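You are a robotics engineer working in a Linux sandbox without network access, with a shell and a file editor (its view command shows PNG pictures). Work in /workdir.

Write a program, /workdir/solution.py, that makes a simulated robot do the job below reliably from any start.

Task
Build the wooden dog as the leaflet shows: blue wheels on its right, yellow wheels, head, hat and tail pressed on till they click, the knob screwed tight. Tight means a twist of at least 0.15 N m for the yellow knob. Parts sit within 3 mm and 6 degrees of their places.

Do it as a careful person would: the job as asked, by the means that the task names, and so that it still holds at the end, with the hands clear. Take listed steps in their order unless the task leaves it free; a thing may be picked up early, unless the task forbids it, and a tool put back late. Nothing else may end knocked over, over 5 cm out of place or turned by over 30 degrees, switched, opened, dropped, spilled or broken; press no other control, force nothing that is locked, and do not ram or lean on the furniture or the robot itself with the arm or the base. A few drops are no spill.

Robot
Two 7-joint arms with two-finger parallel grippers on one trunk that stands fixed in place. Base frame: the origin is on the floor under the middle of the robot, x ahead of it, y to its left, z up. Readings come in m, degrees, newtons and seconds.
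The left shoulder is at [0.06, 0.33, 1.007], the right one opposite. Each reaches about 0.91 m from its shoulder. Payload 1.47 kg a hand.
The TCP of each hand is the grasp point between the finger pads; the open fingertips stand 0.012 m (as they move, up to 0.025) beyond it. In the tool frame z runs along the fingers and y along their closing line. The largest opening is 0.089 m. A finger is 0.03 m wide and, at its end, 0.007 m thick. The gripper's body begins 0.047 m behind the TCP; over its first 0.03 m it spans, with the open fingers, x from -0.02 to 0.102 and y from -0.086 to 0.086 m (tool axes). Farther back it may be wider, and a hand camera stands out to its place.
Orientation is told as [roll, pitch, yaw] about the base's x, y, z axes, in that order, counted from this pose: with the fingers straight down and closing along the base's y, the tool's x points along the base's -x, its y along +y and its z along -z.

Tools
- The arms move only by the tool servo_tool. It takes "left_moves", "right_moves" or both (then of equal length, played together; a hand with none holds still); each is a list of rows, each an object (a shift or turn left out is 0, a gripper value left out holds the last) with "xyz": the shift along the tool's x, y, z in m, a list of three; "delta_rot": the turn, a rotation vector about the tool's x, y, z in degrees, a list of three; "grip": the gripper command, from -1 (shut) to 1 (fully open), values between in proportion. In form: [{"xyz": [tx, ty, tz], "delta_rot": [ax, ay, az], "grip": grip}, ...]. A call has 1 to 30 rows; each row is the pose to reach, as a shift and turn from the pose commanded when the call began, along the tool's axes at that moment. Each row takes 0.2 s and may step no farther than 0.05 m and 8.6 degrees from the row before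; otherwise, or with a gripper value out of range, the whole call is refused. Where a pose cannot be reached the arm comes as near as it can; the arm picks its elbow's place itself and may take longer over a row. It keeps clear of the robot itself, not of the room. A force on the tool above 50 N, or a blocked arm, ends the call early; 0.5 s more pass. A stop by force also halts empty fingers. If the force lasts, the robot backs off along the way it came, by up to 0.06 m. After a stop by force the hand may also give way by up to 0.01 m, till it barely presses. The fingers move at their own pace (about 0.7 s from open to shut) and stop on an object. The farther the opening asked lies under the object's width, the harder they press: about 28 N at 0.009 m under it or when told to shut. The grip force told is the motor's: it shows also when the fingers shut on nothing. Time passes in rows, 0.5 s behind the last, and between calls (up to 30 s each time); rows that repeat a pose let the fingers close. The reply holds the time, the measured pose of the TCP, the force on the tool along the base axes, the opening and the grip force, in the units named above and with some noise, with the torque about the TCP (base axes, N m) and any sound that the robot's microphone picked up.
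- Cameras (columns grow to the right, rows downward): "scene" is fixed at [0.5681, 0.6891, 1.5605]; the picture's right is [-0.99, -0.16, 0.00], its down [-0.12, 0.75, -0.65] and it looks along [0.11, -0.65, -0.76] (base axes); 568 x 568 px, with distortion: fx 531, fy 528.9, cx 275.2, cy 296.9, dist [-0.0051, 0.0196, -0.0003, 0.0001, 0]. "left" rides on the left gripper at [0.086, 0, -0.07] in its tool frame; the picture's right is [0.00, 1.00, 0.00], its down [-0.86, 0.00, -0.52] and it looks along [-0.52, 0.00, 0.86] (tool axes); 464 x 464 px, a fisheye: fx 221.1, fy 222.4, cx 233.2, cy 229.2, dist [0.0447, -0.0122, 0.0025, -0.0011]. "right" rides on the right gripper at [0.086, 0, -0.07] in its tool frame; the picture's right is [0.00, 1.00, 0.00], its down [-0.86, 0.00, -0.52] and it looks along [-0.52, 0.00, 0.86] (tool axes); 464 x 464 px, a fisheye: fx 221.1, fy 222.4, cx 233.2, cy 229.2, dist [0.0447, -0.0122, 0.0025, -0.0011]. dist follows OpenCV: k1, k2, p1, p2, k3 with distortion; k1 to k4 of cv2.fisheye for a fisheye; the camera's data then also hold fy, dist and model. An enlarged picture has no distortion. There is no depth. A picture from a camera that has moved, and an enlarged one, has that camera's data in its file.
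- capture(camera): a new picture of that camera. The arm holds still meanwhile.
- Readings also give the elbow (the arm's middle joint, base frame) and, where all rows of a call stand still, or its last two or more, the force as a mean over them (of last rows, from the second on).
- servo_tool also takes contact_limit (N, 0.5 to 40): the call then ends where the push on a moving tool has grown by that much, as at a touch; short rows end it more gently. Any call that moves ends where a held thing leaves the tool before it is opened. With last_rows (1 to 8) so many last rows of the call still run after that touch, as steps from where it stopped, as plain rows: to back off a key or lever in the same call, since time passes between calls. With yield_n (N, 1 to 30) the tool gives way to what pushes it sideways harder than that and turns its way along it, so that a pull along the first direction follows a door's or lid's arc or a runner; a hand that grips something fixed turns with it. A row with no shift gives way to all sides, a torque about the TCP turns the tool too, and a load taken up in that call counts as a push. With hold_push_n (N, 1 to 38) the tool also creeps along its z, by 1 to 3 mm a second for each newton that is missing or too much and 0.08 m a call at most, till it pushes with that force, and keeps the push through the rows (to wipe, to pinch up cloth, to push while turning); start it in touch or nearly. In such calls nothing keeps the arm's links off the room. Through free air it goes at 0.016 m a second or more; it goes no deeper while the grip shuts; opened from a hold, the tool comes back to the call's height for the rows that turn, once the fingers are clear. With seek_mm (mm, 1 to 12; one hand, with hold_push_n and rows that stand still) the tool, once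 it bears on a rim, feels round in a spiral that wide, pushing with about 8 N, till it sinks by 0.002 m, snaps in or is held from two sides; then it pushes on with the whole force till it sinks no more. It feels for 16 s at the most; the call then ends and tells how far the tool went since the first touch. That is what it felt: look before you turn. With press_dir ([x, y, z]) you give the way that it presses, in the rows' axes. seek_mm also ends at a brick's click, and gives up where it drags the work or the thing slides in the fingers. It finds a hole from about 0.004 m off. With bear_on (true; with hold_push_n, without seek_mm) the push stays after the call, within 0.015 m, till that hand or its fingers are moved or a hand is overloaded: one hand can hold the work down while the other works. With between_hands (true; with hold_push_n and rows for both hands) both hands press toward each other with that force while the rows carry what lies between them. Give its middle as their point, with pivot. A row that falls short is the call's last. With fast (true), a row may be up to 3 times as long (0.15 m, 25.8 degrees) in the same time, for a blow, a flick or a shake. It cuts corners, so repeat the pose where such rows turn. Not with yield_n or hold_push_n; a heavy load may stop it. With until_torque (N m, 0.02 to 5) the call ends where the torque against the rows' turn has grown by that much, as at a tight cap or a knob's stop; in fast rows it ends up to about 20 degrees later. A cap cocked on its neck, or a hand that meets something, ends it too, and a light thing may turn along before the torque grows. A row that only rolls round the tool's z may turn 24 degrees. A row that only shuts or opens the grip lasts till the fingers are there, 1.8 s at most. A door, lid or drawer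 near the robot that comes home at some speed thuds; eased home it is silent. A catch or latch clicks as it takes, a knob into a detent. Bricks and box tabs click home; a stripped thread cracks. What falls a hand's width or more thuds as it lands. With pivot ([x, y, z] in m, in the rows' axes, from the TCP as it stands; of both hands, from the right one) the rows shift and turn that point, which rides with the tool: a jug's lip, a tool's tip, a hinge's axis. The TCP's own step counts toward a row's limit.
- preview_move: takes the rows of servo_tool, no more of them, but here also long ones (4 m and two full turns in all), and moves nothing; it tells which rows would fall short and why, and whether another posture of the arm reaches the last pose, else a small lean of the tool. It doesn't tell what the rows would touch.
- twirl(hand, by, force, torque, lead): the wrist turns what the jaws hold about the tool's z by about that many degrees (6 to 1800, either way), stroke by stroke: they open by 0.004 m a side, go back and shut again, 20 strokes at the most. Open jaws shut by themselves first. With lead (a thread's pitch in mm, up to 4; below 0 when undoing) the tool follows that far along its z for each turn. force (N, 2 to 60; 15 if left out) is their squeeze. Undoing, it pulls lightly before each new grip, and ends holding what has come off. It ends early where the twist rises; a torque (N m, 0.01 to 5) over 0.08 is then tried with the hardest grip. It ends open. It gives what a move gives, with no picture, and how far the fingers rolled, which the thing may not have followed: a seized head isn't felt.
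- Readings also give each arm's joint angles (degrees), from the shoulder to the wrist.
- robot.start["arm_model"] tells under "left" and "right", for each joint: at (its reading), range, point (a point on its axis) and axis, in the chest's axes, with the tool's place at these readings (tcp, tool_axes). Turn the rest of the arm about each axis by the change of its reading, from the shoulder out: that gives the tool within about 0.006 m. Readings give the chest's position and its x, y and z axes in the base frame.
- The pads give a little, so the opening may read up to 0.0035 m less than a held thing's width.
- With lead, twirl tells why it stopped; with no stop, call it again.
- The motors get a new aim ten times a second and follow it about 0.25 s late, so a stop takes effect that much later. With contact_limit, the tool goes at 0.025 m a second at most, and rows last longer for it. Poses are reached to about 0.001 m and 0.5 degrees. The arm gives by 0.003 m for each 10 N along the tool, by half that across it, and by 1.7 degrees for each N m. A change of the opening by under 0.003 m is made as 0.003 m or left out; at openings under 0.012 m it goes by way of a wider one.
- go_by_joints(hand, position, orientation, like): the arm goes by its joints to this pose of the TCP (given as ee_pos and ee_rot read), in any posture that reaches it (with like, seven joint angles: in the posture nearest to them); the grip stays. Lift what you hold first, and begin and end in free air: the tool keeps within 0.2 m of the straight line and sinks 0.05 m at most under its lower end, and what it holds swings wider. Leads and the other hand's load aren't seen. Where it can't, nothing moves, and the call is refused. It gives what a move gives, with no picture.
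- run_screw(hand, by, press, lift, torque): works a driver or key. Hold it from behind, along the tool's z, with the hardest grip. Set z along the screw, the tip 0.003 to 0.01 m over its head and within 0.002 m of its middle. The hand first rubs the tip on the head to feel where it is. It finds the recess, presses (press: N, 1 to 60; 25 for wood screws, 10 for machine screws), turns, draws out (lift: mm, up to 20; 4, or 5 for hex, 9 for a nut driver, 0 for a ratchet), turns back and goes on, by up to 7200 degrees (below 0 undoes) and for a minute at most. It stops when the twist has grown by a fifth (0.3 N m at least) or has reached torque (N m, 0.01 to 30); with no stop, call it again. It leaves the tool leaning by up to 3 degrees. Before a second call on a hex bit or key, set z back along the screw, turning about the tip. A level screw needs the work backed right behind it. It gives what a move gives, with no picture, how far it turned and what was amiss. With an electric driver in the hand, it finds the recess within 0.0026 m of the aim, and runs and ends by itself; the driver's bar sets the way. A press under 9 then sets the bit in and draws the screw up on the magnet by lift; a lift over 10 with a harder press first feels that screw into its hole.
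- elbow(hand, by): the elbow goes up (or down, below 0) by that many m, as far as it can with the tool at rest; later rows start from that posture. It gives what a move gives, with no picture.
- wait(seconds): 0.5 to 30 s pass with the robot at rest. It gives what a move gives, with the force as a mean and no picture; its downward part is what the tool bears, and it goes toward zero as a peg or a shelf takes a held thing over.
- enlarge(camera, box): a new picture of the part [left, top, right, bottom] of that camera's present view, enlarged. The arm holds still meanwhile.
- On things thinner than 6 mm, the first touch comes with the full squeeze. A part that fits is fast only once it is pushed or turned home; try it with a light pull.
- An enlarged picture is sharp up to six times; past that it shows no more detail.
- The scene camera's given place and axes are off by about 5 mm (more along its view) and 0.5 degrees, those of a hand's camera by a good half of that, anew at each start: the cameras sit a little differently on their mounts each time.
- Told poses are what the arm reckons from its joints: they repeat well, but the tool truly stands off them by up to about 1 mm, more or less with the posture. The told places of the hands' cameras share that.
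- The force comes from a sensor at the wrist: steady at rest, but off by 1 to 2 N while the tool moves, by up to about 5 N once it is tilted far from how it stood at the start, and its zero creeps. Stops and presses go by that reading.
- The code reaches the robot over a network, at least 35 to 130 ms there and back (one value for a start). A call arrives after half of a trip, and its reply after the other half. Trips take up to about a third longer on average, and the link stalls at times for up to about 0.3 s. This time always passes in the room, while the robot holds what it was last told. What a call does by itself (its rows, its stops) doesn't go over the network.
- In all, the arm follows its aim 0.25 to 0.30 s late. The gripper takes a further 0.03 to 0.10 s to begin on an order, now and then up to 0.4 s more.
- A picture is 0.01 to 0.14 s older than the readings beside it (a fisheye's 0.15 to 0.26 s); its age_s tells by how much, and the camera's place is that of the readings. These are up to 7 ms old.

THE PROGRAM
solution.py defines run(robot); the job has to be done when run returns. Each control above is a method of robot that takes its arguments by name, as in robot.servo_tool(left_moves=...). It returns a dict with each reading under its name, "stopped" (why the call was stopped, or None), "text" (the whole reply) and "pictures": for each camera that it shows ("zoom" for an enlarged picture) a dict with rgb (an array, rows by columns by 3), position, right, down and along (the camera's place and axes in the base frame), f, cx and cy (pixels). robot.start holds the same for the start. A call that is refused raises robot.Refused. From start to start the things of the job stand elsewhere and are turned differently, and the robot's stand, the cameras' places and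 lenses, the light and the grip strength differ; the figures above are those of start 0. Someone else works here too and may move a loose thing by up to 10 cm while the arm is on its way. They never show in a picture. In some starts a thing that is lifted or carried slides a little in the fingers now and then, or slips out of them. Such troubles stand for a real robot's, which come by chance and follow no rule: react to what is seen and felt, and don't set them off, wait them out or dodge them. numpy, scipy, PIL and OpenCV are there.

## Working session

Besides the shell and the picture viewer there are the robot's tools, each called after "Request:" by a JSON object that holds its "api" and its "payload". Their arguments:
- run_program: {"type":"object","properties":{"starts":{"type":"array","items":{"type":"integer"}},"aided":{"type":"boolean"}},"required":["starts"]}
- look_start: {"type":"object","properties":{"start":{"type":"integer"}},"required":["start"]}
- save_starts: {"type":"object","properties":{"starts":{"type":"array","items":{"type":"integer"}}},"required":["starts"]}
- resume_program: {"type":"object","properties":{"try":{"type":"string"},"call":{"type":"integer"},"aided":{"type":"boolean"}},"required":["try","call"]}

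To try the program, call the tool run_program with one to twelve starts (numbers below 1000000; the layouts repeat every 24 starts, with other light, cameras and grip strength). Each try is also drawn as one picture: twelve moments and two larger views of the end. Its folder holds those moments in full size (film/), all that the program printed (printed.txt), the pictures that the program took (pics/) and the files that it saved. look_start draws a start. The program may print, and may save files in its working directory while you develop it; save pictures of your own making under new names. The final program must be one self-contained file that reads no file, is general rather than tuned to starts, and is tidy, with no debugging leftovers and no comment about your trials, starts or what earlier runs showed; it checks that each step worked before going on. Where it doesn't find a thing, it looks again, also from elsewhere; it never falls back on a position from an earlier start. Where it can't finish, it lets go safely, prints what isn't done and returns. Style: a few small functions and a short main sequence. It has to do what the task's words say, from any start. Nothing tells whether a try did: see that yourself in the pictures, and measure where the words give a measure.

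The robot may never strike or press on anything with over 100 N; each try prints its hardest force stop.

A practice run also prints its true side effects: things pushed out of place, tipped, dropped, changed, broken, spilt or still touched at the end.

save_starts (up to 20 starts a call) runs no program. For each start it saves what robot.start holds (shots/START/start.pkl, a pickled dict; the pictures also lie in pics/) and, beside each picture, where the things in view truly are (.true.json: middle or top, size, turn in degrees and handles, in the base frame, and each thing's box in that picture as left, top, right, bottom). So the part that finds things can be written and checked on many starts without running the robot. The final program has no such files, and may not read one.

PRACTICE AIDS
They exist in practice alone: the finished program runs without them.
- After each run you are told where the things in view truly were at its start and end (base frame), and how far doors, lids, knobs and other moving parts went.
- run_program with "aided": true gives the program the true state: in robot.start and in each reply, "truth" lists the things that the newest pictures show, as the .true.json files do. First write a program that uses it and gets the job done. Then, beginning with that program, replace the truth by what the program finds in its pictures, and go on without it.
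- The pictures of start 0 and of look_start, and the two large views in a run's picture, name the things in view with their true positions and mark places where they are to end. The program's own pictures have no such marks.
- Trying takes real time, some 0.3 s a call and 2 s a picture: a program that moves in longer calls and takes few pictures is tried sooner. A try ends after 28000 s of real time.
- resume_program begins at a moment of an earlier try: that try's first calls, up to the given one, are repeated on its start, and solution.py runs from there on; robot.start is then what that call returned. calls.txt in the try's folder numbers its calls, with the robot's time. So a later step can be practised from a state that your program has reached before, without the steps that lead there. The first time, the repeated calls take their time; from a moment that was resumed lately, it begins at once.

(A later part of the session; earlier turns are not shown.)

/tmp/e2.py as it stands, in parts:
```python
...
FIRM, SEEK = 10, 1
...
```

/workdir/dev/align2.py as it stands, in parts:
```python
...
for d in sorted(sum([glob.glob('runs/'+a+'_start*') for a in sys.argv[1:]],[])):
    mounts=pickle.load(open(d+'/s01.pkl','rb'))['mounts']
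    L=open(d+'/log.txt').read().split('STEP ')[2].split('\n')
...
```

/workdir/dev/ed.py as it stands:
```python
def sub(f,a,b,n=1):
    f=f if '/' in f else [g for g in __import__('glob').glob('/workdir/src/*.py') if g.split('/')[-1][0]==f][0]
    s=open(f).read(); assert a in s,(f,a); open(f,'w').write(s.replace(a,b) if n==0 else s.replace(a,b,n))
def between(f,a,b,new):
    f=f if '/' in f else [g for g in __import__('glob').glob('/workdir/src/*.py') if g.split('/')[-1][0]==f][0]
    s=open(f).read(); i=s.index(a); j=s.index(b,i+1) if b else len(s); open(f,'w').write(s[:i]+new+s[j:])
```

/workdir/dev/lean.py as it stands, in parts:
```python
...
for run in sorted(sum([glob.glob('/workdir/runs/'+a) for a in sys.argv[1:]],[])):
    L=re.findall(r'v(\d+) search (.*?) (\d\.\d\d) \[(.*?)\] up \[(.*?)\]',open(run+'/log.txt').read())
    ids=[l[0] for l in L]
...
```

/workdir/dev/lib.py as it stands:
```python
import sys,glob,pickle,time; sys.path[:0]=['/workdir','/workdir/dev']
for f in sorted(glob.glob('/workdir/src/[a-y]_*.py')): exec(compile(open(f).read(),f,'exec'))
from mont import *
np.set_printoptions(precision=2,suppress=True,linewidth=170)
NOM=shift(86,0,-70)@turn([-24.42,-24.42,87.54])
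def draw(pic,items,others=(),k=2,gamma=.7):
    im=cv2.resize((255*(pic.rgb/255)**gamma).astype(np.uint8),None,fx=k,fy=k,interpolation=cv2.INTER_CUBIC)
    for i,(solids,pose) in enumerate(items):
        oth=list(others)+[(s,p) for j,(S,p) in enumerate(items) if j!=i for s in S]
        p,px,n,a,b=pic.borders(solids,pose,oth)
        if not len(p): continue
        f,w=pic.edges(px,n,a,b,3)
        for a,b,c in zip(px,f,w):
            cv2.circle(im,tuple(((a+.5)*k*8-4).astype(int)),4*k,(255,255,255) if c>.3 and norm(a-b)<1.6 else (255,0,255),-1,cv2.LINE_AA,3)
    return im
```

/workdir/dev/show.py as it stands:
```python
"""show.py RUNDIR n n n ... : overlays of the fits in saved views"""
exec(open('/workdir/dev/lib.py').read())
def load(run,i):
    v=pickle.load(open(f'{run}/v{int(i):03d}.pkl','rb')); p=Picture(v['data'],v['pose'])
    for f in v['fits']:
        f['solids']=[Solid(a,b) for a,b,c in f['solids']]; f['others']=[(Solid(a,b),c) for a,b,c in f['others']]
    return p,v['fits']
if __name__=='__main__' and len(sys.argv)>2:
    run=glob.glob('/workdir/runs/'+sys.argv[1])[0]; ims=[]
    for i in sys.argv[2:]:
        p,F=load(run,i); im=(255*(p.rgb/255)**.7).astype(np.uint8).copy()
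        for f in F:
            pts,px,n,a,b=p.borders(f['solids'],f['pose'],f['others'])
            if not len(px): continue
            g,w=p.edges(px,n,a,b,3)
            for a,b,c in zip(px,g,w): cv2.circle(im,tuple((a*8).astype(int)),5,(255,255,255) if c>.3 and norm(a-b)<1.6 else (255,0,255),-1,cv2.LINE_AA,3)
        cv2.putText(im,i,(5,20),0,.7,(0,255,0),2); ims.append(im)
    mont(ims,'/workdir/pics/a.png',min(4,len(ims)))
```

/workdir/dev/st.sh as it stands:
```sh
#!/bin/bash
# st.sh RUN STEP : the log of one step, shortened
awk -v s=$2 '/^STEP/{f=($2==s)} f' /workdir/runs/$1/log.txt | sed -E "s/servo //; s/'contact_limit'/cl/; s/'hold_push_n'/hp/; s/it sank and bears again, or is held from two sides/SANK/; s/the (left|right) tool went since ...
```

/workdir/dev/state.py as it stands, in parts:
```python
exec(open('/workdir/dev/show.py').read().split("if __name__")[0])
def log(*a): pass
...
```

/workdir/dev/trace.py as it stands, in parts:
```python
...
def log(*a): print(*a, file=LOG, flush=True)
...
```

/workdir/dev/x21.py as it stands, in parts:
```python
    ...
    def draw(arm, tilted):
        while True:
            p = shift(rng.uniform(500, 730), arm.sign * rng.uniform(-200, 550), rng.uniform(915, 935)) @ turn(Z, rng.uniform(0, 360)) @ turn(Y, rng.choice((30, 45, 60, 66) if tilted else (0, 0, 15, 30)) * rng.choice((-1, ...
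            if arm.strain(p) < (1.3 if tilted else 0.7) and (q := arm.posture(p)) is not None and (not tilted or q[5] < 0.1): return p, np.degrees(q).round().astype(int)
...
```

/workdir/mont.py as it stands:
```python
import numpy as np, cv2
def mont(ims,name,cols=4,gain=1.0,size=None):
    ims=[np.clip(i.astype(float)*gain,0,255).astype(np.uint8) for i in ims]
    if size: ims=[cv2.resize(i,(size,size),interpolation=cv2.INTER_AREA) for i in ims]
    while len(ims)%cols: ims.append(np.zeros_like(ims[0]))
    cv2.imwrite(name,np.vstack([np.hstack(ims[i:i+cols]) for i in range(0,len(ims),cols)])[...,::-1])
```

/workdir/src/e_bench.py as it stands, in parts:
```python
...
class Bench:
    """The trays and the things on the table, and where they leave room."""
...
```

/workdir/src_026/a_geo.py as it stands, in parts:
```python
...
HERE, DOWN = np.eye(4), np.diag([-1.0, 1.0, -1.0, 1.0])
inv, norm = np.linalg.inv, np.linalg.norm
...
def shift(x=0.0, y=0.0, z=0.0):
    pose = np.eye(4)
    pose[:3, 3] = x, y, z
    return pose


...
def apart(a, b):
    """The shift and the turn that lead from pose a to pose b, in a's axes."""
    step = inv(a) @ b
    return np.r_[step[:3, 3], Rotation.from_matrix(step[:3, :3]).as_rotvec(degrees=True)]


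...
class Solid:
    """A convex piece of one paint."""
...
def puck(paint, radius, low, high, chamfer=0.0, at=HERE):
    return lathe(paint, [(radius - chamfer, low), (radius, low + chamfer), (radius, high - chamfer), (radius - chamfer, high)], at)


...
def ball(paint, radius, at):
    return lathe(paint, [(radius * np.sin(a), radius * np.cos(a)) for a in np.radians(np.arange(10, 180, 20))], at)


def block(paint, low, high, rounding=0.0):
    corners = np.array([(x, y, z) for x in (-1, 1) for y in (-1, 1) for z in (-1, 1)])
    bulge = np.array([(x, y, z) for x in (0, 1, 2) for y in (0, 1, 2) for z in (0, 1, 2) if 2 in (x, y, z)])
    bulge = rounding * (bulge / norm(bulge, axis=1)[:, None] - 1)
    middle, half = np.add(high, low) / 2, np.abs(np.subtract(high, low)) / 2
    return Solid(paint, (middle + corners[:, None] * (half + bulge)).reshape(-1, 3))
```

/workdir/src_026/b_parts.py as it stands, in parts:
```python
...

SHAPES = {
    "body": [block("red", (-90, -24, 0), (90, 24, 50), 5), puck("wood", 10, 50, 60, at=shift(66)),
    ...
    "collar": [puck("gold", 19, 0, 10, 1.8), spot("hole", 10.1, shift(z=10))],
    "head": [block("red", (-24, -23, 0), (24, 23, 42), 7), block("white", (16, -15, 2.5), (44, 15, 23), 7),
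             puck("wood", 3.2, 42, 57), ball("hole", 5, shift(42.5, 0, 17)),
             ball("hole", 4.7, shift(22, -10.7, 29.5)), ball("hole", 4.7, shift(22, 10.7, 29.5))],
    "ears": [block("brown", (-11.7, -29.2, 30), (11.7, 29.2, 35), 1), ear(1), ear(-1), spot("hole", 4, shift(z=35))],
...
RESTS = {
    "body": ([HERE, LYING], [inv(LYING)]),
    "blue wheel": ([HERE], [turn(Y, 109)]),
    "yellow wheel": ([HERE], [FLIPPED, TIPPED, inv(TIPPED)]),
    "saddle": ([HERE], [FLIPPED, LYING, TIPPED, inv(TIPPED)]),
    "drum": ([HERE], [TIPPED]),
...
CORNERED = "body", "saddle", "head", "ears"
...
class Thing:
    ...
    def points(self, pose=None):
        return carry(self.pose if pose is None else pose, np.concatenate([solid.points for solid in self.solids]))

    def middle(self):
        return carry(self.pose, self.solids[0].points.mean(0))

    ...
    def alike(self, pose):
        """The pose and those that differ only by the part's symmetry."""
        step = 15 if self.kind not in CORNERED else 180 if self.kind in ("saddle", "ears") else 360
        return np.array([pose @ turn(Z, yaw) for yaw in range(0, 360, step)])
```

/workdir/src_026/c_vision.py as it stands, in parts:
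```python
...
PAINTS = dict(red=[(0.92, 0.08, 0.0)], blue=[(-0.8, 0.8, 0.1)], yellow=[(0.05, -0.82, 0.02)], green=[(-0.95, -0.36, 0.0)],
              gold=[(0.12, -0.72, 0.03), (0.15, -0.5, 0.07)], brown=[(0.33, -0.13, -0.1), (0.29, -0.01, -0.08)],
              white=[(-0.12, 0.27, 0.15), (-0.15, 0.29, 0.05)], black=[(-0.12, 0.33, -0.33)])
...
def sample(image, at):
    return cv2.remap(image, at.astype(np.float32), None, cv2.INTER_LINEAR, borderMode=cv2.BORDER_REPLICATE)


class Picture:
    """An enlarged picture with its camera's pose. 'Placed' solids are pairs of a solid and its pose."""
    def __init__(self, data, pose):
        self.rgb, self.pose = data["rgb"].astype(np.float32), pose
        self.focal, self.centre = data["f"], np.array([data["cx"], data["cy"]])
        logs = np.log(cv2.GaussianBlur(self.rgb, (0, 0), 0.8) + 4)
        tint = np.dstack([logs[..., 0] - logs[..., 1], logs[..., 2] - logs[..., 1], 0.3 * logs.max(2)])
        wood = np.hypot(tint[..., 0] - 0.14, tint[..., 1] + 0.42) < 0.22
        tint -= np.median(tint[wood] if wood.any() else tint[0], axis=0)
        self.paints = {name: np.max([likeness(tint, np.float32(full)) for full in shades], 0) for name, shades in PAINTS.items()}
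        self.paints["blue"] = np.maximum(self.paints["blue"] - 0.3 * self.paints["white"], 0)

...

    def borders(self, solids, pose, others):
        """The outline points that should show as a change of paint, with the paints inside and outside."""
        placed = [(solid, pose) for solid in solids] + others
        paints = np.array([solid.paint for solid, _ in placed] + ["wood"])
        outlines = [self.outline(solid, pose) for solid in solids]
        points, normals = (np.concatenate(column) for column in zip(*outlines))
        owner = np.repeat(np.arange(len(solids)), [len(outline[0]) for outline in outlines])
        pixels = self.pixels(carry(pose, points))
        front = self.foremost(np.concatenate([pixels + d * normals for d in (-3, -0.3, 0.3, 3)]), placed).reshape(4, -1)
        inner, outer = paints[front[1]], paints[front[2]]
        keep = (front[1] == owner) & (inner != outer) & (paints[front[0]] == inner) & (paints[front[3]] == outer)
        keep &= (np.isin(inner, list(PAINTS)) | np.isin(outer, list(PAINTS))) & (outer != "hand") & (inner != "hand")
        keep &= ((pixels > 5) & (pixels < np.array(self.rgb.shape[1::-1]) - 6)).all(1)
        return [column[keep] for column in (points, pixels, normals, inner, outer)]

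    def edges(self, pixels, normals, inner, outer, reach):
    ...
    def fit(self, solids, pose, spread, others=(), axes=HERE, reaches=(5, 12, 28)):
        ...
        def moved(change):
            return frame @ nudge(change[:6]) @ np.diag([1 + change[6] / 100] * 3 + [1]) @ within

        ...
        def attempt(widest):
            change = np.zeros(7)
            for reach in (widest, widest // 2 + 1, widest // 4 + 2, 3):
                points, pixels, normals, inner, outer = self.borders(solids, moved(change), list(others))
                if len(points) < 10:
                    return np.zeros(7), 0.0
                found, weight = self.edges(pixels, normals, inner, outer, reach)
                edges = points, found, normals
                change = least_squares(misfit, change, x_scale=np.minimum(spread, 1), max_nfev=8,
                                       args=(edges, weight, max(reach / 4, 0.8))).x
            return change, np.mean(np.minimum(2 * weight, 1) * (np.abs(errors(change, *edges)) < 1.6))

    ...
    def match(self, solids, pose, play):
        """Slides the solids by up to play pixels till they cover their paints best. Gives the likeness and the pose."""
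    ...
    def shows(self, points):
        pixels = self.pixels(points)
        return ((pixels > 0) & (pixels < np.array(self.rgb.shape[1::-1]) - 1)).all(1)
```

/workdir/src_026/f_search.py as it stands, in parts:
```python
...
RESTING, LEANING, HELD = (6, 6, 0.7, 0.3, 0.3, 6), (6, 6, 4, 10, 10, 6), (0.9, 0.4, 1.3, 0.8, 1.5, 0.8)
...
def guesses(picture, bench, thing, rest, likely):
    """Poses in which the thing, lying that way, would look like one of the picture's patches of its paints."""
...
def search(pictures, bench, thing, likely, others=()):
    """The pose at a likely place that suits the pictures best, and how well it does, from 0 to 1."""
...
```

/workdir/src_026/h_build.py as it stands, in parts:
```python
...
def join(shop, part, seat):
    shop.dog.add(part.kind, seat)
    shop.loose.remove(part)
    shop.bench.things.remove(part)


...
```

```bash
cd /workdir && cat > dev/taps.py <<'E'
"""taps.py RUNS : heights of the taps and seeks in each insertion"""
import re,sys,glob,numpy as np
rows=[]
for run in sorted(sum([glob.glob('/workdir/runs/'+a) for a in sys.argv[1:]],[])):
    cur=None
    for l in open(run+'/log.txt'):
        if 'PICK' in l:
            m=re.match(r'\s*PICK (.*?) (left|right) lean (\d+) -> (\d+)',l); cur=dict(run=run[-11:],kind=m[1],lean=m[4],ev=[],inj='',z0=None); rows.append(cur)
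        if not cur: continue
        if 'INJECT offset' in l: cur['inj']='*'
        m=re.search(r"servo . (\{.*?\}) \[(.*?)\] F",l)
        if m:
            p=np.array(m[2].split(),float)
            if m[1]=="{'contact_limit': 5}":
                if cur['z0'] is None: cur['z0']=p
                cur['ev'].append('%.1f'%(p[2]-cur['z0'][2])+('' if 'TOUCH' in l else '~'))
            elif 'seek' in m[1] and cur['z0'] is not None:
                d=p-cur['z0']; cur['ev'].append('SEEK(%.1f,%.1f)'%(np.hypot(*d[:2]),d[2]))
        if 'snap' in l or 'click' in l: cur['ev'].append('click')
        m=re.search(r'SEATED .*? (True|False) \[(.*?)\]',l)
        if m: v=np.array(m[2].split(),float); cur['ev'].append('=%s%.1f/%.0fdeg'%(m[1][0],v[2],np.linalg.norm(v[3:])))
        if 'MISHAP' in l: cur['ev'].append('!'+l[7:30].strip()); cur=None
for r in sorted(rows,key=lambda r:(r['kind'],r['inj'])):
    if r['z0'] is not None: print(r['run'][-2:],r['kind'][:6],r['inj'],'L'+r['lean'],' '.join(r['ev']))
E
python dev/taps.py '027_*'
```

```text
50 body  L0 0.0 SEEK(2.5,-49.5)
54 body  L0 0.0~ -29.4~ -33.4~
55 body  L15 0.0 SEEK(1.3,-50.6)
59 body  L0 0.0~ -29.9~ -34.2~
49 body * L0 0.0~ -29.7~ -33.7~
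50 body * L45 0.0 SEEK(1.7,-0.2) SEEK(1.9,0.3) !the blue wheel is not w
51 body * L15 0.0~ -29.9~ -33.5~
52 body * L0 0.0~ -29.8~ -32.9~
56 body * L0 0.0 SEEK(1.0,-51.1)
57 body * L15 0.0~ -29.1~ -33.2~
58 body * L0 0.0 SEEK(2.7,-0.3) SEEK(4.1,-24.4) SEEK(3.6,-51.5)
49 collar  L0 0.0 =T0.2/1deg
50 collar  L0 0.0~ =T0.0/1deg
51 collar  L0 0.0~ =T-0.2/1deg !the head is not where i
52 collar  L0 0.0~ =T0.1/1deg
54 collar  L0 0.0~ =T0.6/1deg
56 collar  L0 0.0~ =T-0.3/1deg
57 collar  L0 0.0~ =T-0.2/0deg
59 collar  L1 0.0~ =T-0.3/1deg
55 collar * L1 0.0~ =T0.6/2deg
56 collar * L0 0.0~
58 collar * L0 0.0 SEEK(3.2,-11.4) =T0.5/1deg
49 drum  L0 0.0~ -11.1~ =T-0.3/1deg
55 drum  L15 0.0~ -11.0~ =T0.8/0deg
57 drum  L30 0.0~ -10.5~ =T0.2/0deg
58 drum  L0 0.0~ -11.1~ =T0.3/2deg
50 drum * L15 0.0~ -9.2~ =T-0.5/0deg
51 drum * L1 0.0 -27.3~ -36.6~ =T0.2/3deg
52 drum * L15 0.0 SEEK(0.6,-35.6) =T-0.1/1deg
54 drum * L14 0.0 -26.4~ -36.7~ =T0.5/1deg
56 drum * L0 0.0~ -10.6~ =T-0.5/1deg
59 drum * L15 0.0 -26.6~ -36.6~ =T0.8/1deg
50 ears  L15 0.0~ -4.7~ =T-0.1/1deg
51 ears  L15 0.0~ -5.6~
51 ears  L1 0.0~ -4.3~ =T-0.2/1deg
52 ears  L30 0.0~ -2.1~ =T0.6/1deg !the place is out of rea
54 ears  L15 0.0~ -4.1~ =T0.2/1deg
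56 ears  L15 0.0~ -4.5~ =T-0.5/1deg
59 ears  L0 0.0~ -3.8~ =T-0.1/1deg
57 ears * L30 0.0 SEEK(2.6,-14.8) =T0.5/1deg
58 ears * L15 0.0~ -4.8~ =T0.1/1deg
59 ears * L30 0.0~ -2.4~
51 hat  L1 0.0 -0.1 SEEK(2.8,-6.4) =F2.0/0deg =F2.0/0deg =F2.0/0deg
56 hat  L15 0.0 -0.1 0.0 -0.2 -8.8~ =T2.7/1deg click
58 hat  L15 0.0~ =T1.1/2deg click
59 hat  L30 0.0 SEEK(1.4,-8.6) click =T2.4/3deg
50 hat * L15 0.0~ =T2.2/1deg click
52 hat * L30 0.0 SEEK(2.2,-5.3)
54 hat * L1 0.0 -1.1 SEEK(2.3,-10.1) click =T0.7/1deg
57 hat * L45 0.0 0.0 -0.1 0.0 0.0 -8.9~ =T3.6/0deg
50 head  L1 0.0~
50 head  L15 0.0 SEEK(0.4,-9.5) =T1.5/0deg click
52 head  L0 0.0 =T1.4/0deg click
54 head  L14 0.0~ =T0.8/1deg click
56 head  L0 0.0~ =T1.8/0deg click
58 head  L15 0.0 SEEK(1.1,-9.5)
58 head  L15 0.0~ =T2.5/1deg click
51 head * L0 0.0 0.2 0.1 0.1 0.1 0.1 -2.1 SEEK(2.4,-11.7) click =T-0.0/1deg
57 head * L15 0.0 SEEK(2.2,0.1) SEEK(5.5,0.2) SEEK(7.8,0.0) -11.0~ =T1.9/0deg click
59 head * L30 0.0 0.1 0.1 0.1 -0.1 -11.0~ =T2.4/1deg click
50 knob  L15 0.0 =T7.4/0deg =T0.3/2deg
51 knob  L1 0.0 1.3 1.3 1.4 1.6 -2.5 =T9.0/1deg =T0.9/1deg
52 knob  L30 0.0 =T7.7/1deg =T0.1/1deg
54 knob  L14 0.0 =T8.0/1deg =T0.6/1deg
55 knob  L14 0.0 =T8.8/0deg =T0.3/0deg
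56 knob  L0 0.0 =T7.2/0deg =T0.3/1deg
49 knob * L1 0.0 -3.8 =T8.0/0deg =T0.7/0deg
56 knob * L15 0.0 SEEK(4.2,-3.8) =F5.7/0deg =F5.7/0deg =F5.7/0deg
57 knob * L30 0.0 SEEK(1.0,-5.1) =T6.9/0deg =T0.1/0deg
58 knob * L0 0.0 0.2 0.0 -0.1 0.0 0.1 -3.6 =T7.6/1deg =T0.3/2deg
59 knob * L15 0.0 =T7.5/1deg =T0.9/1deg
49 saddle  L0 0.0~ -15.7~ =T-1.1/1deg
50 saddle  L15 0.0~ -15.3~ =T0.2/0deg
51 saddle  L0 0.0~ -16.2~ =T-0.1/1deg
54 saddle  L0 0.0~ -15.7~ =T-1.2/1deg
52 saddle * L30 0.0 0.1 -27.5~ -42.0~ =T-0.0/1deg
54 saddle * L0 0.0 -26.8~ -41.9~
55 saddle * L15 0.0 0.0 -0.1 -0.1 -27.6~ -42.0~ =T0.1/0deg
56 saddle * L0 0.0~ -15.6~ =T-0.1/0deg
57 saddle * L15 0.0~ -15.6~ =T-0.6/1deg
58 saddle * L0 0.0 0.0 0.1 -25.5~ -39.9 SEEK(1.6,-43.2) =T-0.7/0deg
59 saddle * L15 0.0 SEEK(7.0,-41.9) =T-0.1/1deg
56 tail  L0 0.0 SEEK(2.5,-9.9) click =T0.8/0deg
58 tail  L1 0.0 SEEK(1.6,-10.3) click =T0.5/0deg
59 tail  L15 0.0 SEEK(1.2,-8.9) click =T-0.0/0deg
50 tail * L0 0.0~ =T1.7/0deg click
54 tail * L0 0.0 -0.1 0.2 0.1 0.1 0.2 0.2 0.2 0.1 0.1 0.1 0.1 0.1 0.1 0.1 0.1 0.2 -1.3 SEEK(7.4,-11.4) click =T0.6/0deg
49 yellow  L1 0.0 SEEK(0.7,-6.8) =T1.8/0deg click
50 yellow  L0 0.0 =T2.3/0deg click
50 yellow  L0 0.0 =T2.4/1deg click
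51 yellow  L0 0.0 SEEK(0.6,-7.3) =T2.1/1deg click
52 yellow  L0 0.0 =T2.6/0deg click
52 yellow  L0 0.0 =T2.6/1deg click
54 yellow  L0 0.0 SEEK(1.9,-7.3) =T2.2/1deg click
58 yellow  L1 0.0~ =T2.6/1deg click
59 yellow  L0 0.0 =T2.9/1deg click
49 yellow * L0 0.0 0.1 -0.1 -0.2 -7.6 =T2.6/0deg click
51 yellow * L0 0.0 -7.7 =T2.5/0deg click
51 yellow * L0 0.0 -0.4 SEEK(8.0,-6.0) =F2.5/0deg =F2.5/0deg =F2.5/0deg
54 yellow * L0 0.0 0.0 0.1 -0.1 0.1 -1.2 SEEK(1.3,-8.2) =T2.2/0deg click
55 yellow * L0 0.0 -0.1 -0.1 0.0 0.0 -0.2 0.1 -0.2 -0.3 -0.1 -7.5 =T2.5/1deg click
55 yellow * L0 0.0 -0.8 SEEK(1.8,-7.6) =T2.3/1deg click
56 yellow * L0 0.0 SEEK(1.4,-7.3) =T3.0/1deg click
56 yellow * L1 0.0 SEEK(0.4,-7.0) =T1.9/0deg click
57 yellow * L0 0.0 0.3 0.4 -7.2 =T3.1/0deg click
57 yellow * L0 0.0 SEEK(3.6,-8.5) =T2.2/0deg click
58 yellow * L0 0.0 -0.8 SEEK(2.6,-7.7) =T3.0/1deg click
58 yellow * L1 0.0 SEEK(1.6,-4.2) =F2.5/0deg =F2.5/0deg =F2.5/0deg
59 yellow * L0 0.0 -0.1 -1.4 SEEK(1.5,-7.9) =T2.3/0deg click
```

```bash
cd /workdir && sh dev/st.sh 027_start57 12 150 | grep -v "search \(body\|tail\)" | head -34; sh dev/st.sh 027_start57 10 130 | grep -E "STEP|INJECT|DRAG|PICK|MISHAP|search head"
```

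```text
STEP 12 putting the hat on call 1022
 v125 search hat 0.83 [ 771.26 -370.41  710.03] up [-0. -0.  1.]
 PICK hat right lean 45 -> 45 w24 tcp [-9.85  0.   30.75] to [660.67 267.25 827.61] [-0.   -0.01  1.  ]
 UNWOUND right
 #1035 t2181 r {cl: 6} [ 761.5 -369.9  740.1] F [-0.4, -1.4, -0.3] w35.9 g0  
 v126 fit red 41 share 0.75 at [660.8  200.43 721.13] moved [ 0.23 -0.15  0.11  0.04 -0.13  0.16]
 v127 fit blue 2 share 0.96 at [661.38 267.23 850.01] moved [ 0.01  0.02  1.06 -0.02 -0.27  0.02]
INJECT offset ('hat', 921)
 #1045 t2197 r {cl: 3} [654.  262.1 870.7] F [-0.2, -1.0, -0.3] w23.5 g28  
 #1050 t2203 r {cl: 5} [653.6 262.4 868.3] F [0.8, -1.1, 0.8] w23.5 g28 7: TOUCH 
 #1055 t2210 r {cl: 5} [656.  262.6 868.3] F [0.1, -1.5, 0.6] w23.5 g28 7: TOUCH 
 #1060 t2216 r {cl: 5} [655.1 263.6 868.2] F [0.3, -1.0, 0.7] w23.5 g28 8: TOUCH 
 #1065 t2222 r {cl: 5} [653.7 265.2 868.3] F [0.4, -1.1, 0.9] w23.5 g28 8: TOUCH 
 #1069 t2228 r {cl: 5} [652.5 262.9 868.3] F [0.2, -1.7, 1.0] w23.5 g27 7: TOUCH 
 #1074 t2235 r {cl: 5} [653.4 261.4 859.4] F [-0.1, -1.6, 4.0] w23.5 g28  
 v128 fit red 41 share 0.78 at [660.84 200.12 721.85] moved [ 0.04 -0.31  0.72 -0.4  -0.32 -0.56]
 v129 fit blue 2 share 1.00 at [660.81 267.73 831.62] moved [0.26 0.24 1.61 0.19 0.32 0.27]
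 SEATED hat True [ 0.36 -0.04  3.61  0.36  0.1   0.28]
 #1087 t2259 l {cl: 3} [661.1 268.1 877.9] F [-0.2, 0.0, 1.9] w0.0 g22  
 PICK hat left lean 1 -> 1 w24 tcp [ 0.    0.   24.93] to [660.52 267.52 832.51] [ 0.   -0.02  1.  ]
 #1091 t2266 l {cl: 6} [660.1 267.6 857.1] F [0.1, 0.0, -0.4] w35.9 g0  
MISHAP the left hand found nothing to press on
 #1094 t2274 l {cl: 3} [659.8 267.7 868.3] F [-0.1, 0.1, -0.8] w23.2 g28  
 #1095 t2276 l {cl: 3} [660.5 267.9 857.5] F [-0.1, -0.1, 0.3] w23.2 g27 6: TOUCH 
 v130 search hat 0.44 [ 860.6  -270.39  716.84] up [-1. -0. -0.]
 v134 search hat 0.41 [ 888.47 -262.86  716.82] up [-1.  0. -0.]
MISHAP the place is out of reach
 v135 search hat 0.15 [ 855.4  -265.98  716.82] up [-1. -0. -0.]
 v135 search hat 0.38 [ 890.49 -392.8   716.81] up [-1.  0. -0.]
MISHAP the hat is not to be seen
 v139 search hat 0.23 [ 863.48 -272.04  716.88] up [-1.  0. -0.]
 v139 search hat 0.51 [ 888.51 -394.89  716.81] up [-1.  0. -0.]
MISHAP the hat is not to be seen
 v143 search hat 0.32 [ 859.12 -275.9   716.83] up [-1.  0. -0.]
STEP 10 putting the head on call 795
 v90 search head 0.81 [ 589.75 -325.63  733.24] up [ 0.  1. -0.]
 PICK head right lean 30 -> 60 w71 tcp [11.5  12.29 24.1 ] to [636. -40. 705.] [0. 0. 1.]
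MISHAP the right hand met something on its way down
 v91 search head 0.76 [ 587.56 -326.51  732.89] up [-0. -1.  0.]
 v95 search head 0.80 [ 588.72 -325.91  733.22] up [ 0.  1. -0.]
 PICK head right lean 30 -> 60 w71 tcp [11.5  12.29 24.1 ] to [636. -40. 705.] [0. 0. 1.]
MISHAP the right hand met something on its way down
 v96 search head 0.79 [ 585.74 -327.44  732.84] up [-0. -1.  0.]
 v100 search head 0.80 [ 587.04 -326.9   733.2 ] up [ 0.  1. -0.]
 PICK head right lean 30 -> 60 w71 tcp [11.5  12.29 24.1 ] to [636. -40. 705.] [0. 0. 1.]
MISHAP the right hand met something on its way down
 v101 search head 0.74 [ 585.64 -327.11  732.98] up [-0. -1.  0.]
 v105 search head 0.86 [ 586.67 -326.63  733.35] up [ 0. -1. -0.]
 PICK head right lean 45 -> 45 w71 tcp [11.5  -5.09 31.99] to [636. -40. 712.] [0. 0. 1.]
MISHAP the right arm was stopped: stopped in row 20 (right hand): the held thing left the tool; the commanded pose is now the meas
 v106 search head 0.82 [ 604.08 -131.86  704.91] up [-0. -0.  1.]
 v110 search head 0.81 [ 606.07 -130.67  705.11] up [ 0. -0.  1.]
 PICK head left lean 15 -> 15 w46 tcp [-3.15  0.   35.77] to [657.32 263.59 781.73] [-0. -0.  1.]
INJECT offset ('head', 182)
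```

```bash
cd /workdir && sh dev/st.sh 027_start50 1 150 | grep -E "INJECT|DRAG|PICK body|MISHAP|search body|TOUCH.*g[01] |cl: 5|seek|fit red" ; echo; sh dev/st.sh 027_start59 11 150 | grep -E "INJECT|DRAG|PICK|MISHAP|search ears|left the"; sh dev/st.sh 027_start59 10 150 | grep -E "INJECT|DRAG|PICK|MISHAP|search head|left the"
```

```text
INJECT drag blue wheel
 DRAG blue wheel
MISHAP the left hand met something on its way down
 v7 search body 0.91 [664.56 139.57 704.19] up [-0.  0.  1.]
 v15 search body 0.83 [663.02 138.47 704.26] up [-0.  0.  1.]
 PICK body left lean 0 -> 0 w8 tcp [-8.    0.   88.77] to [628. 128. 705.] [0. 0. 1.]
 v16 fit red 9 share 0.91 at [627.7  128.24 730.76] moved [ 0.16 -0.17  0.25 -0.12  0.04 -0.03]
 v17 search body 0.86 [628.35 128.48 704.59] up [-0.01 -0.    1.  ]
 PICK body left lean 15 -> 40 w8 tcp [-8.    3.56 90.3 ] to [593.95 128.62 683.4 ] [-0.01  0.82  0.57]
 v18 search body 0.88 [606.59 128.94 728.34] up [-0.01  1.   -0.  ]
 v19 search body 0.89 [606.04 128.96 728.13] up [-0.01  1.    0.  ]
 PICK body left lean 0 -> 0 w50 tcp [16.   17.62 25.  ] to [599.06 648.23 743.06] [0. 1. 0.]
INJECT slip (9, 0)
MISHAP made to slip
 v20 search body 0.73 [604.29 205.46 729.15] up [-0.  1.  0.]
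 v28 search body 0.72 [555.48 203.56 734.01] up [0. 1. 0.]
 PICK body left lean 0 -> 0 w50 tcp [16.   17.62 25.  ] to [599.16 648.17 743.08] [0. 1. 0.]
MISHAP the left hand met something on its way down
 v29 search body 0.82 [556.41 200.5  734.14] up [0. 1. 0.]
 v37 search body 0.72 [555.36 203.68 734.02] up [0. 1. 0.]
 PICK body left lean 45 -> 45 w50 tcp [26.69 16.69 25.  ] to [599.42 648.01 743.14] [0. 1. 0.]
 v40 fit red 9 share 0.34 at [598.09 649.54 810.66] moved [-0.95 -0.82 -1.5   0.74 -2.08  2.67]
 v40 fit red 9 share 0.73 at [598.87 651.08 804.34] moved [ -2.5   -0.01  -7.82  -0.05 -13.67   0.19]
INJECT offset ('body', 826)
 #320 t609 l {cl: 5} [572.5 614.5 819.4] F [-0.5, 0.0, -2.0] w49.9 g24 6: TOUCH 
 #321 t626 l {hp: 10, 'seek_mm': 3} [574.1 615.2 819.2] F [-1.7, 0.1, 5.2] w49.9 g25  : [0.0009, 0.0004, -0.0002]
 #323 t645 l {hp: 12, 'seek_mm': 3} [573.  612.7 819.7] F [0.9, 1.4, 4.5] w49.9 g24  : [-0.001, -0.0018, 0.0003]
MISHAP the blue wheel is not where it should be
 v42 search body 0.85 [455.57 660.86 728.96] up [-0.  1. -0.]
 v50 search body 0.84 [454.93 659.63 728.77] up [ 0.  1. -0.]
 PICK body left lean 0 -> 0 w50 tcp [16.   17.62 25.  ] to [592.97 648.35 743.14] [0. 1. 0.]
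 v53 fit red 9 share 0.95 at [592.29 648.17 813.41] moved [ 0.8  -0.05  0.22 -0.47  0.29 -0.13]
 #425 t835 l {cl: 5} [617.6 666.  809.8] F [0.1, 0.7, -1.9] w49.9 g28 13: TOUCH 
 #426 t855 l {hp: 10, 'seek_mm': 3} [615.1 666.2 760.3] F [0.9, -2.2, 5.7] w49.9 g28  : [-0.0026, -0.0007, 0.0]

 v86 search ears 0.80 [ 527.96 -290.59  710.  ] up [0. 0. 1.]
 PICK ears right lean 30 -> 30 w58 tcp [-8.58  0.   38.86] to [670.33 119.47 788.55] [-0.01 -0.01  1.  ]
INJECT offset ('ears', 581)
INJECT takeoff ears
 PICK ears left lean 0 -> 0 w58 tcp [ 0.    0.   34.16] to [669.73 119.29 791.14] [-0.01  0.    1.  ]
MISHAP made to doubt
 v90 search ears 0.73 [670.06 271.12 710.01] up [-0.  0.  1.]
 v94 search ears 0.81 [667.91 272.84 710.66] up [ 0. -0.  1.]
 PICK ears left lean 0 -> 0 w58 tcp [ 0.    0.   34.16] to [671.91 119.69 788.77] [0.01 0.   1.  ]
 v65 search head 0.85 [ 611.15 -166.51  733.33] up [ 0. -1. -0.]
 PICK head right lean 45 -> 45 w71 tcp [ 11.5  -10.04  27.04] to [ 588. -176.  710.] [0. 0. 1.]
 v67 search head 0.85 [ 587.7  -175.78  709.98] up [-0. -0.  1.]
 PICK head right lean 30 -> 30 w46 tcp [-6.09  0.   34.56] to [667.71 119.94 776.95] [-0.   -0.01  1.  ]
 #563 t1171 r  [637.   14.5 873.6] F [0.5, -0.5, 0.8] w11.2 g3 12: the held thing left the tool 
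MISHAP the right arm was stopped: stopped in row 12 (right hand): the held thing left the tool; the commanded pose is now the measured one
 v69 search head 0.74 [641.5  -42.13 728.01] up [-0.  1.  0.]
 v73 search head 0.72 [657.87 -81.81 728.  ] up [0. 1. 0.]
 PICK head right lean 5 -> 5 w71 tcp [11.5  14.14 15.76] to [ 622.5  -218.19  733.  ] [0. 1. 0.]
MISHAP the right hand met something on its way down
 v74 search head 0.71 [641.9  -41.48 728.02] up [-0.  1.  0.]
 v78 search head 0.77 [642.61 -42.48 728.06] up [0. 1. 0.]
 PICK head right lean 60 -> 30 w71 tcp [11.5  13.16 25.79] to [ 612. -200.  710.] [0. 0. 1.]
 v80 search head 0.85 [ 611.9  -199.89  710.12] up [-0. -0.  1.]
 PICK head right lean 30 -> 30 w46 tcp [-6.09  0.   34.56] to [669.43 119.44 777.02] [-0.   -0.01  1.  ]
INJECT offset ('head', 239)
```

```bash
cd /workdir && python - <<'E'
exec(open('dev/ed.py').read())
sub('b','''    "head": [block("red", (-24, -23, 0), (24, 23, 42), 7), block("white", (16, -15, 2.5), (44, 15, 23), 7),
             puck("wood", 3.2, 42, 57), ball("hole", 5, shift(42.5, 0, 17)),
             ball("hole", 4.7, shift(22, -10.7, 29.5)), ball("hole", 4.7, shift(22, 10.7, 29.5))],''',
'''    "head": [block("red", (-24, -23, 0), (24, 23, 42), 7), ahead_of(23, block("white", (16, -15, 2.5), (44, 15, 23), 7)),
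             puck("wood", 3.2, 42, 57), ahead_of(43, ball("hole", 5, shift(42.5, 0, 17))),
             *(ahead_of(23.5, ball("hole", 4.7, shift(22, y, 29.5))) for y in (-10.7, 10.7))],''')
sub('b','''SHAPES = {''','''def ahead_of(x, solid):
    return Solid(solid.paint, np.maximum(solid.points, (x, -np.inf, -np.inf)))


SHAPES = {''')
sub('c','''        logs = np.log(cv2.GaussianBlur(self.rgb, (0, 0), 0.8) + 4)
''','''        self.logs = logs = np.log(cv2.GaussianBlur(self.rgb, (0, 0), 0.8) + 4)
''')
sub('c','''    def borders(self, solids, pose, others):
        """The outline points that should show as a change of paint, with the paints inside and outside."""
        placed = [(solid, pose) for solid in solids] + others
        paints = np.array([solid.paint for solid, _ in placed] + ["wood"])''','''    def borders(self, solids, pose, others, ground="wood"):
        """The outline points that should show as a change of paint, with the paints inside and outside, and their solids."""
        placed = [(solid, pose) for solid in solids] + list(others)
        paints = np.array([solid.paint for solid, _ in placed] + [ground])''')
sub('c','''        keep &= (np.isin(inner, list(PAINTS)) | np.isin(outer, list(PAINTS))) & (outer != "hand") & (inner != "hand")
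''','''        keep &= ~(np.isin(inner, ("wood", "hole")) & np.isin(outer, ("wood", "hole"))) & (outer != "hand") & (inner != "hand")
''')
sub('c','''(points, pixels, normals, inner, outer)]
''','''(points, pixels, normals, inner, outer, owner)]

    def details(self, solids, pose, others):
        """How far the outlines of the solids, bare pegs too, lie on edges of any kind. Each solid has its say, however small."""
        _, pixels, normals, _, _, owner = self.borders(solids, pose, others, ground="bench")
        if not len(pixels):
            return 0.0
        lines = sample(self.logs, pixels[:, None] + np.arange(-3.5, 4)[:, None] * normals[:, None])
        plain = np.clip(np.abs(lines[:, 4:] - lines[:, :-4]).max((1, 2)) / 0.1 - 1.2, -0.5, 0.5)
        return (plain / np.sqrt(np.bincount(owner)[owner] * len(owner))).sum()
''')
sub('c','''points, pixels, normals, inner, outer = self.borders(solids, moved(change), list(others))''','''points, pixels, normals, inner, outer, _ = self.borders(solids, moved(change), others)''')
sub('/workdir/dev/show.py',"pts,px,n,a,b=p.borders","pts,px,n,a,b,_=p.borders")
sub('/workdir/dev/lib.py',"p,px,n,a,b=pic.borders","p,px,n,a,b,_=pic.borders")
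E
cat > dev/hyp.py <<'E'
"""hyp.py PART NPARTS KINDS RUNS.. : all trials of the saved close searches -> dev/hyp/"""
exec(open('/workdir/dev/show.py').read().split("if __name__")[0])
import re,os
os.makedirs('/workdir/dev/hyp',exist_ok=True); cv2.setNumThreads(1)
part,n=int(sys.argv[1]),int(sys.argv[2]); kinds=sys.argv[3].replace('_',' ').split(',')
_fit=Picture.fit; T=[]
def fit(self,solids,pose,spread,others=(),*a,**k):
    out=_fit(self,solids,pose,spread,others,*a,**k); T.append(dict(pose=out[0],share=out[1],lean=spread is LEANING,cover=self.match(solids,out[0],2)[0],det=self.details(solids,out[0],others))); return out
Picture.fit=fit
for run in sorted(sum([glob.glob('/workdir/runs/'+a) for a in sys.argv[4:]],[]))[part::n]:
    if not os.path.exists(run+'/s01.pkl'): continue
    bench=Bench([np.array(t) for t in pickle.load(open(run+'/s01.pkl','rb'))['trays']])
    L=re.findall(r'v(\d+) search (.*?) (\d\.\d\d) \[(.*?)\] up \[(.*?)\]',open(run+'/log.txt').read()); ids=[l[0] for l in L]
    for v,kind,score,at,up in L:
        name='/workdir/dev/hyp/%s_%s.pkl'%(run.split('/')[-1],v)
        if ids.count(v)>1 or kind not in kinds or os.path.exists(name): continue
        p,F=load(run,v)
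        if not F: continue
        th=Thing(kind,F[0]['start'])
        if kind=='body' and len(F[0]['solids'])>len(th.solids): th.solids=F[0]['solids']; th.paints={s.paint for s in th.solids}&{'red','blue','yellow','green','white','gold','brown'}
        T.clear(); mid=th.middle()
        pose,s=search([p],bench,th,lambda place:norm(place-mid)<(140 if kind=='body' else 55),F[0]['others'])
        pickle.dump(dict(kind=kind,trials=list(T),old=(float(score),np.array(at.split(),float),np.array(up.split(),float)),new=(s,pose),n=len(th.solids)),open(name,'wb'))
E
export OMP_NUM_THREADS=1 OPENBLAS_NUM_THREADS=1; time (python dev/hyp.py 0 2 head,body '027_*' '021_*' '025_*' & python dev/hyp.py 1 2 head,body '027_*' '021_*' '025_*'; wait); ls dev/hyp | wc -l
```

```text
255
real	8m37.331s
user	16m40.948s
sys	0m8.741s
```

```bash
cd /workdir && cat > dev/rank.py <<'E'
exec(open('/workdir/dev/lib.py').read())
K=float(sys.argv[1]); kinds=sys.argv[2].replace('_',' ').split(','); lim=float(sys.argv[3])
M=[]
for f in sorted(glob.glob('/workdir/dev/hyp/*.pkl')):
    D=pickle.load(open(f,'rb'))
    if D['kind'] not in kinds: continue
    th=Thing(D['kind']); usual,fallen=RESTS[D['kind']]; T=D['trials']
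    for i,t in enumerate(T):
        up=t['pose'][2,:3]; rest=max(usual+fallen,key=lambda r:r[2,:3]@up)
        t['odds']=0.89 if t['lean'] or (i and any(rest is r for r in fallen)) else 1
        if t['lean'] and rest[2,:3]@up>=0.99: t['odds']=0
        t['base']=t['odds']*max(t['cover'],0)**.6*t['share']**.4; t['s']=t['base']*(1+K*t['det'])
    T=sorted(T,key=lambda t:-t['s']); b=T[0]
    def differs(a,c):
        if D['kind'] in CORNERED: return min(norm(apart(p,c)[3:]) for p in th.alike(a))>25
        return np.degrees(np.arccos(np.clip(a[:3,2]@c[:3,2],-1,1)))>25 or norm(a[:3,3]-c[:3,3])>15
    r=[t for t in T if differs(b['pose'],t['pose'])]; r=r[0] if r else dict(s=0,base=0,det=0)
    changed=norm(b['pose'][:3,3]-D['old'][1])>4 or b['pose'][2,:3]@D['old'][2]<.95
    M.append(b['s']/max(r['s'],1e-3))
    if changed or M[-1]<lim: print(f[17:-4],D['kind'],D['n'],'CHANGED' if changed else '       ','ratio %.2f'%M[-1],'best %.2f d%.2f'%(b['base'],b['det']),b['pose'][2,:3].round(1)+0,'next %.2f d%.2f'%(r['base'],r['det']),'old %.2f'%D['old'][0])
print(len(M),np.percentile(M,[0,2,5,10,25,50]))
E
python dev/rank.py 0.4 head,body 1.1
```

```text
021_start41_63 head 6 CHANGED ratio 1.17 best 0.86 d0.79 [ 0. -1.  0.] next 0.79 d0.56 old 0.81
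027_start48_23 body 9 CHANGED ratio 1.05 best 0.72 d0.19 [0. 1. 0.] next 0.64 d0.38 old 0.74
027_start48_35 body 9         ratio 1.10 best 0.66 d0.90 [ 0.  -1.   0.2] next 0.64 d0.71 old 0.66
027_start49_63 head 6 CHANGED ratio 1.20 best 0.84 d0.79 [ 0. -1.  0.] next 0.81 d0.33 old 0.84
027_start49_68 head 6 CHANGED ratio 1.23 best 0.84 d0.77 [ 0. -1.  0.] next 0.80 d0.29 old 0.80
027_start49_73 head 6 CHANGED ratio 1.25 best 0.84 d0.78 [ 0. -1.  0.] next 0.80 d0.27 old 0.80
027_start49_78 head 6 CHANGED ratio 1.24 best 0.84 d0.75 [ 0. -1.  0.] next 0.80 d0.27 old 0.80
027_start49_83 head 6 CHANGED ratio 1.24 best 0.84 d0.78 [ 0. -1.  0.] next 0.80 d0.29 old 0.79
027_start50_28 body 9 CHANGED ratio 1.01 best 0.70 d0.15 [0. 1. 0.] next 0.64 d0.38 old 0.72
027_start50_37 body 9 CHANGED ratio 1.01 best 0.71 d0.14 [0. 1. 0.] next 0.64 d0.40 old 0.72
027_start50_67 body 19 CHANGED ratio 1.12 best 0.21 d0.37 [0. 1. 0.] next 0.21 d0.02 old 0.21
027_start51_89 head 6         ratio 0.00 best 0.00 d-0.98 [0. 0. 1.] next 0.00 d0.00 old 0.00
027_start51_90 head 6         ratio 0.00 best 0.00 d-1.06 [0. 0. 1.] next 0.00 d0.00 old 0.00
027_start53_19 body 9 CHANGED ratio 1.10 best 0.78 d0.97 [ 0. -1.  0.] next 0.88 d0.30 old 0.88
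027_start53_28 body 9 CHANGED ratio 1.11 best 0.78 d0.98 [ 0. -1.  0.] next 0.87 d0.30 old 0.87
027_start53_37 body 9 CHANGED ratio 1.11 best 0.78 d0.96 [ 0. -1.  0.] next 0.87 d0.28 old 0.87
027_start53_46 body 9 CHANGED ratio 1.11 best 0.78 d0.98 [ 0. -1.  0.] next 0.87 d0.28 old 0.87
027_start55_31 body 19         ratio 1.08 best 0.20 d0.44 [0. 1. 0.] next 0.18 d0.65 old 0.20
027_start55_72 head 6 CHANGED ratio 1.21 best 0.80 d0.82 [ 0. -1.  0.] next 0.78 d0.33 old 0.78
027_start55_77 head 6 CHANGED ratio 1.20 best 0.81 d0.82 [ 0. -1.  0.] next 0.78 d0.35 old 0.78
027_start55_82 head 6 CHANGED ratio 1.23 best 0.75 d0.77 [ 0. -1.  0.] next 0.72 d0.27 old 0.72
027_start55_87 head 6 CHANGED ratio 1.24 best 0.84 d0.85 [ 0. -1.  0.] next 0.79 d0.40 old 0.79
027_start55_92 head 6 CHANGED ratio 1.21 best 0.84 d0.82 [ 0. -1.  0.] next 0.79 d0.41 old 0.79
027_start57_100 head 6 CHANGED ratio 1.17 best 0.85 d0.74 [ 0. -1.  0.] next 0.81 d0.43 old 0.80
027_start57_90 head 6 CHANGED ratio 1.15 best 0.86 d0.71 [ 0. -1.  0.] next 0.81 d0.46 old 0.81
027_start57_95 head 6 CHANGED ratio 1.17 best 0.86 d0.73 [ 0. -1.  0.] next 0.81 d0.44 old 0.80
027_start59_73 head 6 CHANGED ratio 1.27 best 0.78 d0.94 [0. 1. 0.] next 0.71 d0.48 old 0.72
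255 [0.   1.09 1.14 1.19 1.3  1.43]
```

```bash
cd /workdir && python - <<'E'
exec(open('dev/ed.py').read())
between('f','def search(',None,'''def search(pictures, bench, thing, likely, others=()):
    """The pose at a likely place that suits the pictures best, and how well it does, from 0 to 1."""
    def nearness(picture, pose):
        return (picture.shows(thing.points(pose)).mean() > 0.5) * np.exp(-norm(picture.pose[:2, 3] - pose[:2, 3]) / 150) + 1e-9

    def trial(odds, pose, picture, spread):
        pose, share = picture.fit(thing.solids, pose, spread, others, reaches=(5, 12))
        covers = [(picture.match(thing.solids, pose, 2)[0], weight) for picture in pictures if (weight := nearness(picture, pose)) > 1e-9]
        cover = max(sum(cover * weight for cover, weight in covers), 0) / (sum(weight for _, weight in covers) + 1e-9)
        score = odds * cover ** 0.6 * share ** 0.4
        return score * (1 + picture.details(thing.solids, pose, others) / 2), pose, score

    def trials(odds, pose, picture):
        """The thing lying flat and, in a close view, leaning on something."""
        yield (flat := trial(odds, pose, picture, RESTING))
        if len(pictures) == 1 and 0.35 < flat[2] < 0.8:
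            leaning = trial(0.89, flat[1], picture, LEANING)
            if np.ptp((thing.points(leaning[1]) - thing.points(flat[1]))[:, 2]) > 6:
                yield leaning

    results, (usual, fallen) = [(0.0, thing.pose, 0.0)], RESTS[thing.kind]
    if thing.pose is not HERE:
        results += trials(1, thing.pose, max(pictures, key=lambda picture: nearness(picture, thing.pose)))
    for rest, odds, count in [(rest, 1, 4) for rest in usual] + [(rest, 0.89, 2) for rest in fallen]:
        found, tried = [guess for picture in pictures for guess in guesses(picture, bench, thing, rest, likely)], []
        for _, pose, picture in sorted(found, key=lambda guess: -guess[0]):
            if len(tried) < count and all(np.abs(apart(pose, other)).max() > 30 for other in tried):
                tried.append(pose)
                results += trials(odds, pose, picture)
    return max(results, key=lambda result: result[0])[1:]
''')
E
cat > dev/resrch.py <<'E'
"""resrch.py PART NPARTS KINDS RUNS.. : runs the close searches again, tells which come out otherwise"""
exec(open('/workdir/dev/show.py').read().split("if __name__")[0])
import re,os
cv2.setNumThreads(1); os.makedirs('/workdir/dev/res',exist_ok=True)
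part,n=int(sys.argv[1]),int(sys.argv[2]); kinds=sys.argv[3].replace('_',' ').split(','); N=0; t0=time.time(); TOP=float(os.environ.get('TOP',1))
for run in sorted(sum([glob.glob('/workdir/runs/'+a) for a in sys.argv[4:]],[]))[part::n]:
    if not os.path.exists(run+'/s01.pkl'): continue
    bench=Bench([np.array(t) for t in pickle.load(open(run+'/s01.pkl','rb'))['trays']])
    L=re.findall(r'v(\d+) search (.*?) (\d\.\d\d) \[(.*?)\] up \[(.*?)\]',open(run+'/log.txt').read()); ids=[l[0] for l in L]
    for v,kind,score,at,up in L:
        if ids.count(v)>1 or (kind not in kinds and kinds!=['all']) or float(score)>TOP or float(score)<0.05: continue
        p,F=load(run,v)
        if not F or len(F[0]['others'])==0: continue
        th=Thing(kind,F[0]['start'])
        if kind=='body' and len(F[0]['solids'])>len(th.solids): th.solids=F[0]['solids']; th.paints={s.paint for s in th.solids}&{'red','blue','yellow','green','white','gold','brown'}
        mid=th.middle(); N+=1
        pose,s=search([p],bench,th,lambda place:norm(place-mid)<(140 if kind=='body' else 55),F[0]['others']); d=p.details(th.solids,pose,F[0]['others'])
        at,up=np.array(at.split(),float),np.array(up.split(),float)
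        changed=norm(pose[:3,3]-at)>3 or (pose[2,:3]@up<.99 if kind in CORNERED else abs(np.arccos(np.clip(pose[2,2],-1,1))-np.arccos(up[2]))>.15)
        if changed or d<(.55 if kind in('head','body') else .25):
            print(run[-11:],v,kind,'CHANGED' if changed else '       ',score,at,up,'-> %.2f d%.2f'%(s,d),pose[:3,3].round(),pose[2,:3].round(2)+0,flush=True)
            im=draw(p,[(th.solids,pose)],F[0]['others'],k=1); cv2.putText(im,run[-11:]+':'+v,(5,20),0,.7,(0,255,0),2); cv2.imwrite(f'/workdir/dev/res/{run.split("/")[-1]}_{v}.png',im[...,::-1])
print(N,'searches, %.1f s each'%((time.time()-t0)/max(N,1)))
E
export OMP_NUM_THREADS=1 OPENBLAS_NUM_THREADS=1; (python dev/resrch.py 0 2 body '027_start4[8]' '027_start5[0136]' > /tmp/r0 & python dev/resrch.py 1 2 body '027_start4[8]' '027_start5[0136]' > /tmp/r1; wait); cat /tmp/r0 /tmp/r1
```

```text
027_start48 23 body CHANGED 0.74 [525.52  75.81 730.22] [-0.  1.  0.] -> 0.75 d1.02 [576.  70. 737.] [-0.08  1.   -0.02]
27 searches, 4.9 s each
027_start50 28 body CHANGED 0.72 [555.48 203.56 734.01] [0. 1. 0.] -> 0.74 d0.90 [605. 196. 738.] [-0.11  0.99 -0.01]
027_start50 37 body CHANGED 0.72 [555.36 203.68 734.02] [0. 1. 0.] -> 0.74 d0.94 [605. 196. 738.] [-0.11  0.99 -0.01]
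027_start50 67 body CHANGED 0.21 [536.44 722.2  717.04] [0. 0. 1.] -> 0.21 d0.37 [502. 660. 743.] [0. 1. 0.]
027_start53 19 body CHANGED 0.88 [745.09  57.75 729.31] [-0.  1. -0.] -> 0.78 d0.97 [745.  58. 729.] [ 0. -1.  0.]
027_start53 28 body CHANGED 0.87 [746.17  57.5  729.1 ] [-0.01  1.    0.  ] -> 0.78 d0.98 [746.  58. 729.] [ 0. -1.  0.]
027_start53 37 body CHANGED 0.87 [746.5   57.57 729.28] [-0.  1. -0.] -> 0.78 d0.96 [747.  58. 729.] [ 0. -1.  0.]
027_start53 46 body CHANGED 0.87 [746.47  57.29 729.43] [-0.  1. -0.] -> 0.78 d0.98 [746.  57. 729.] [ 0. -1.  0.]
17 searches, 4.9 s each
```

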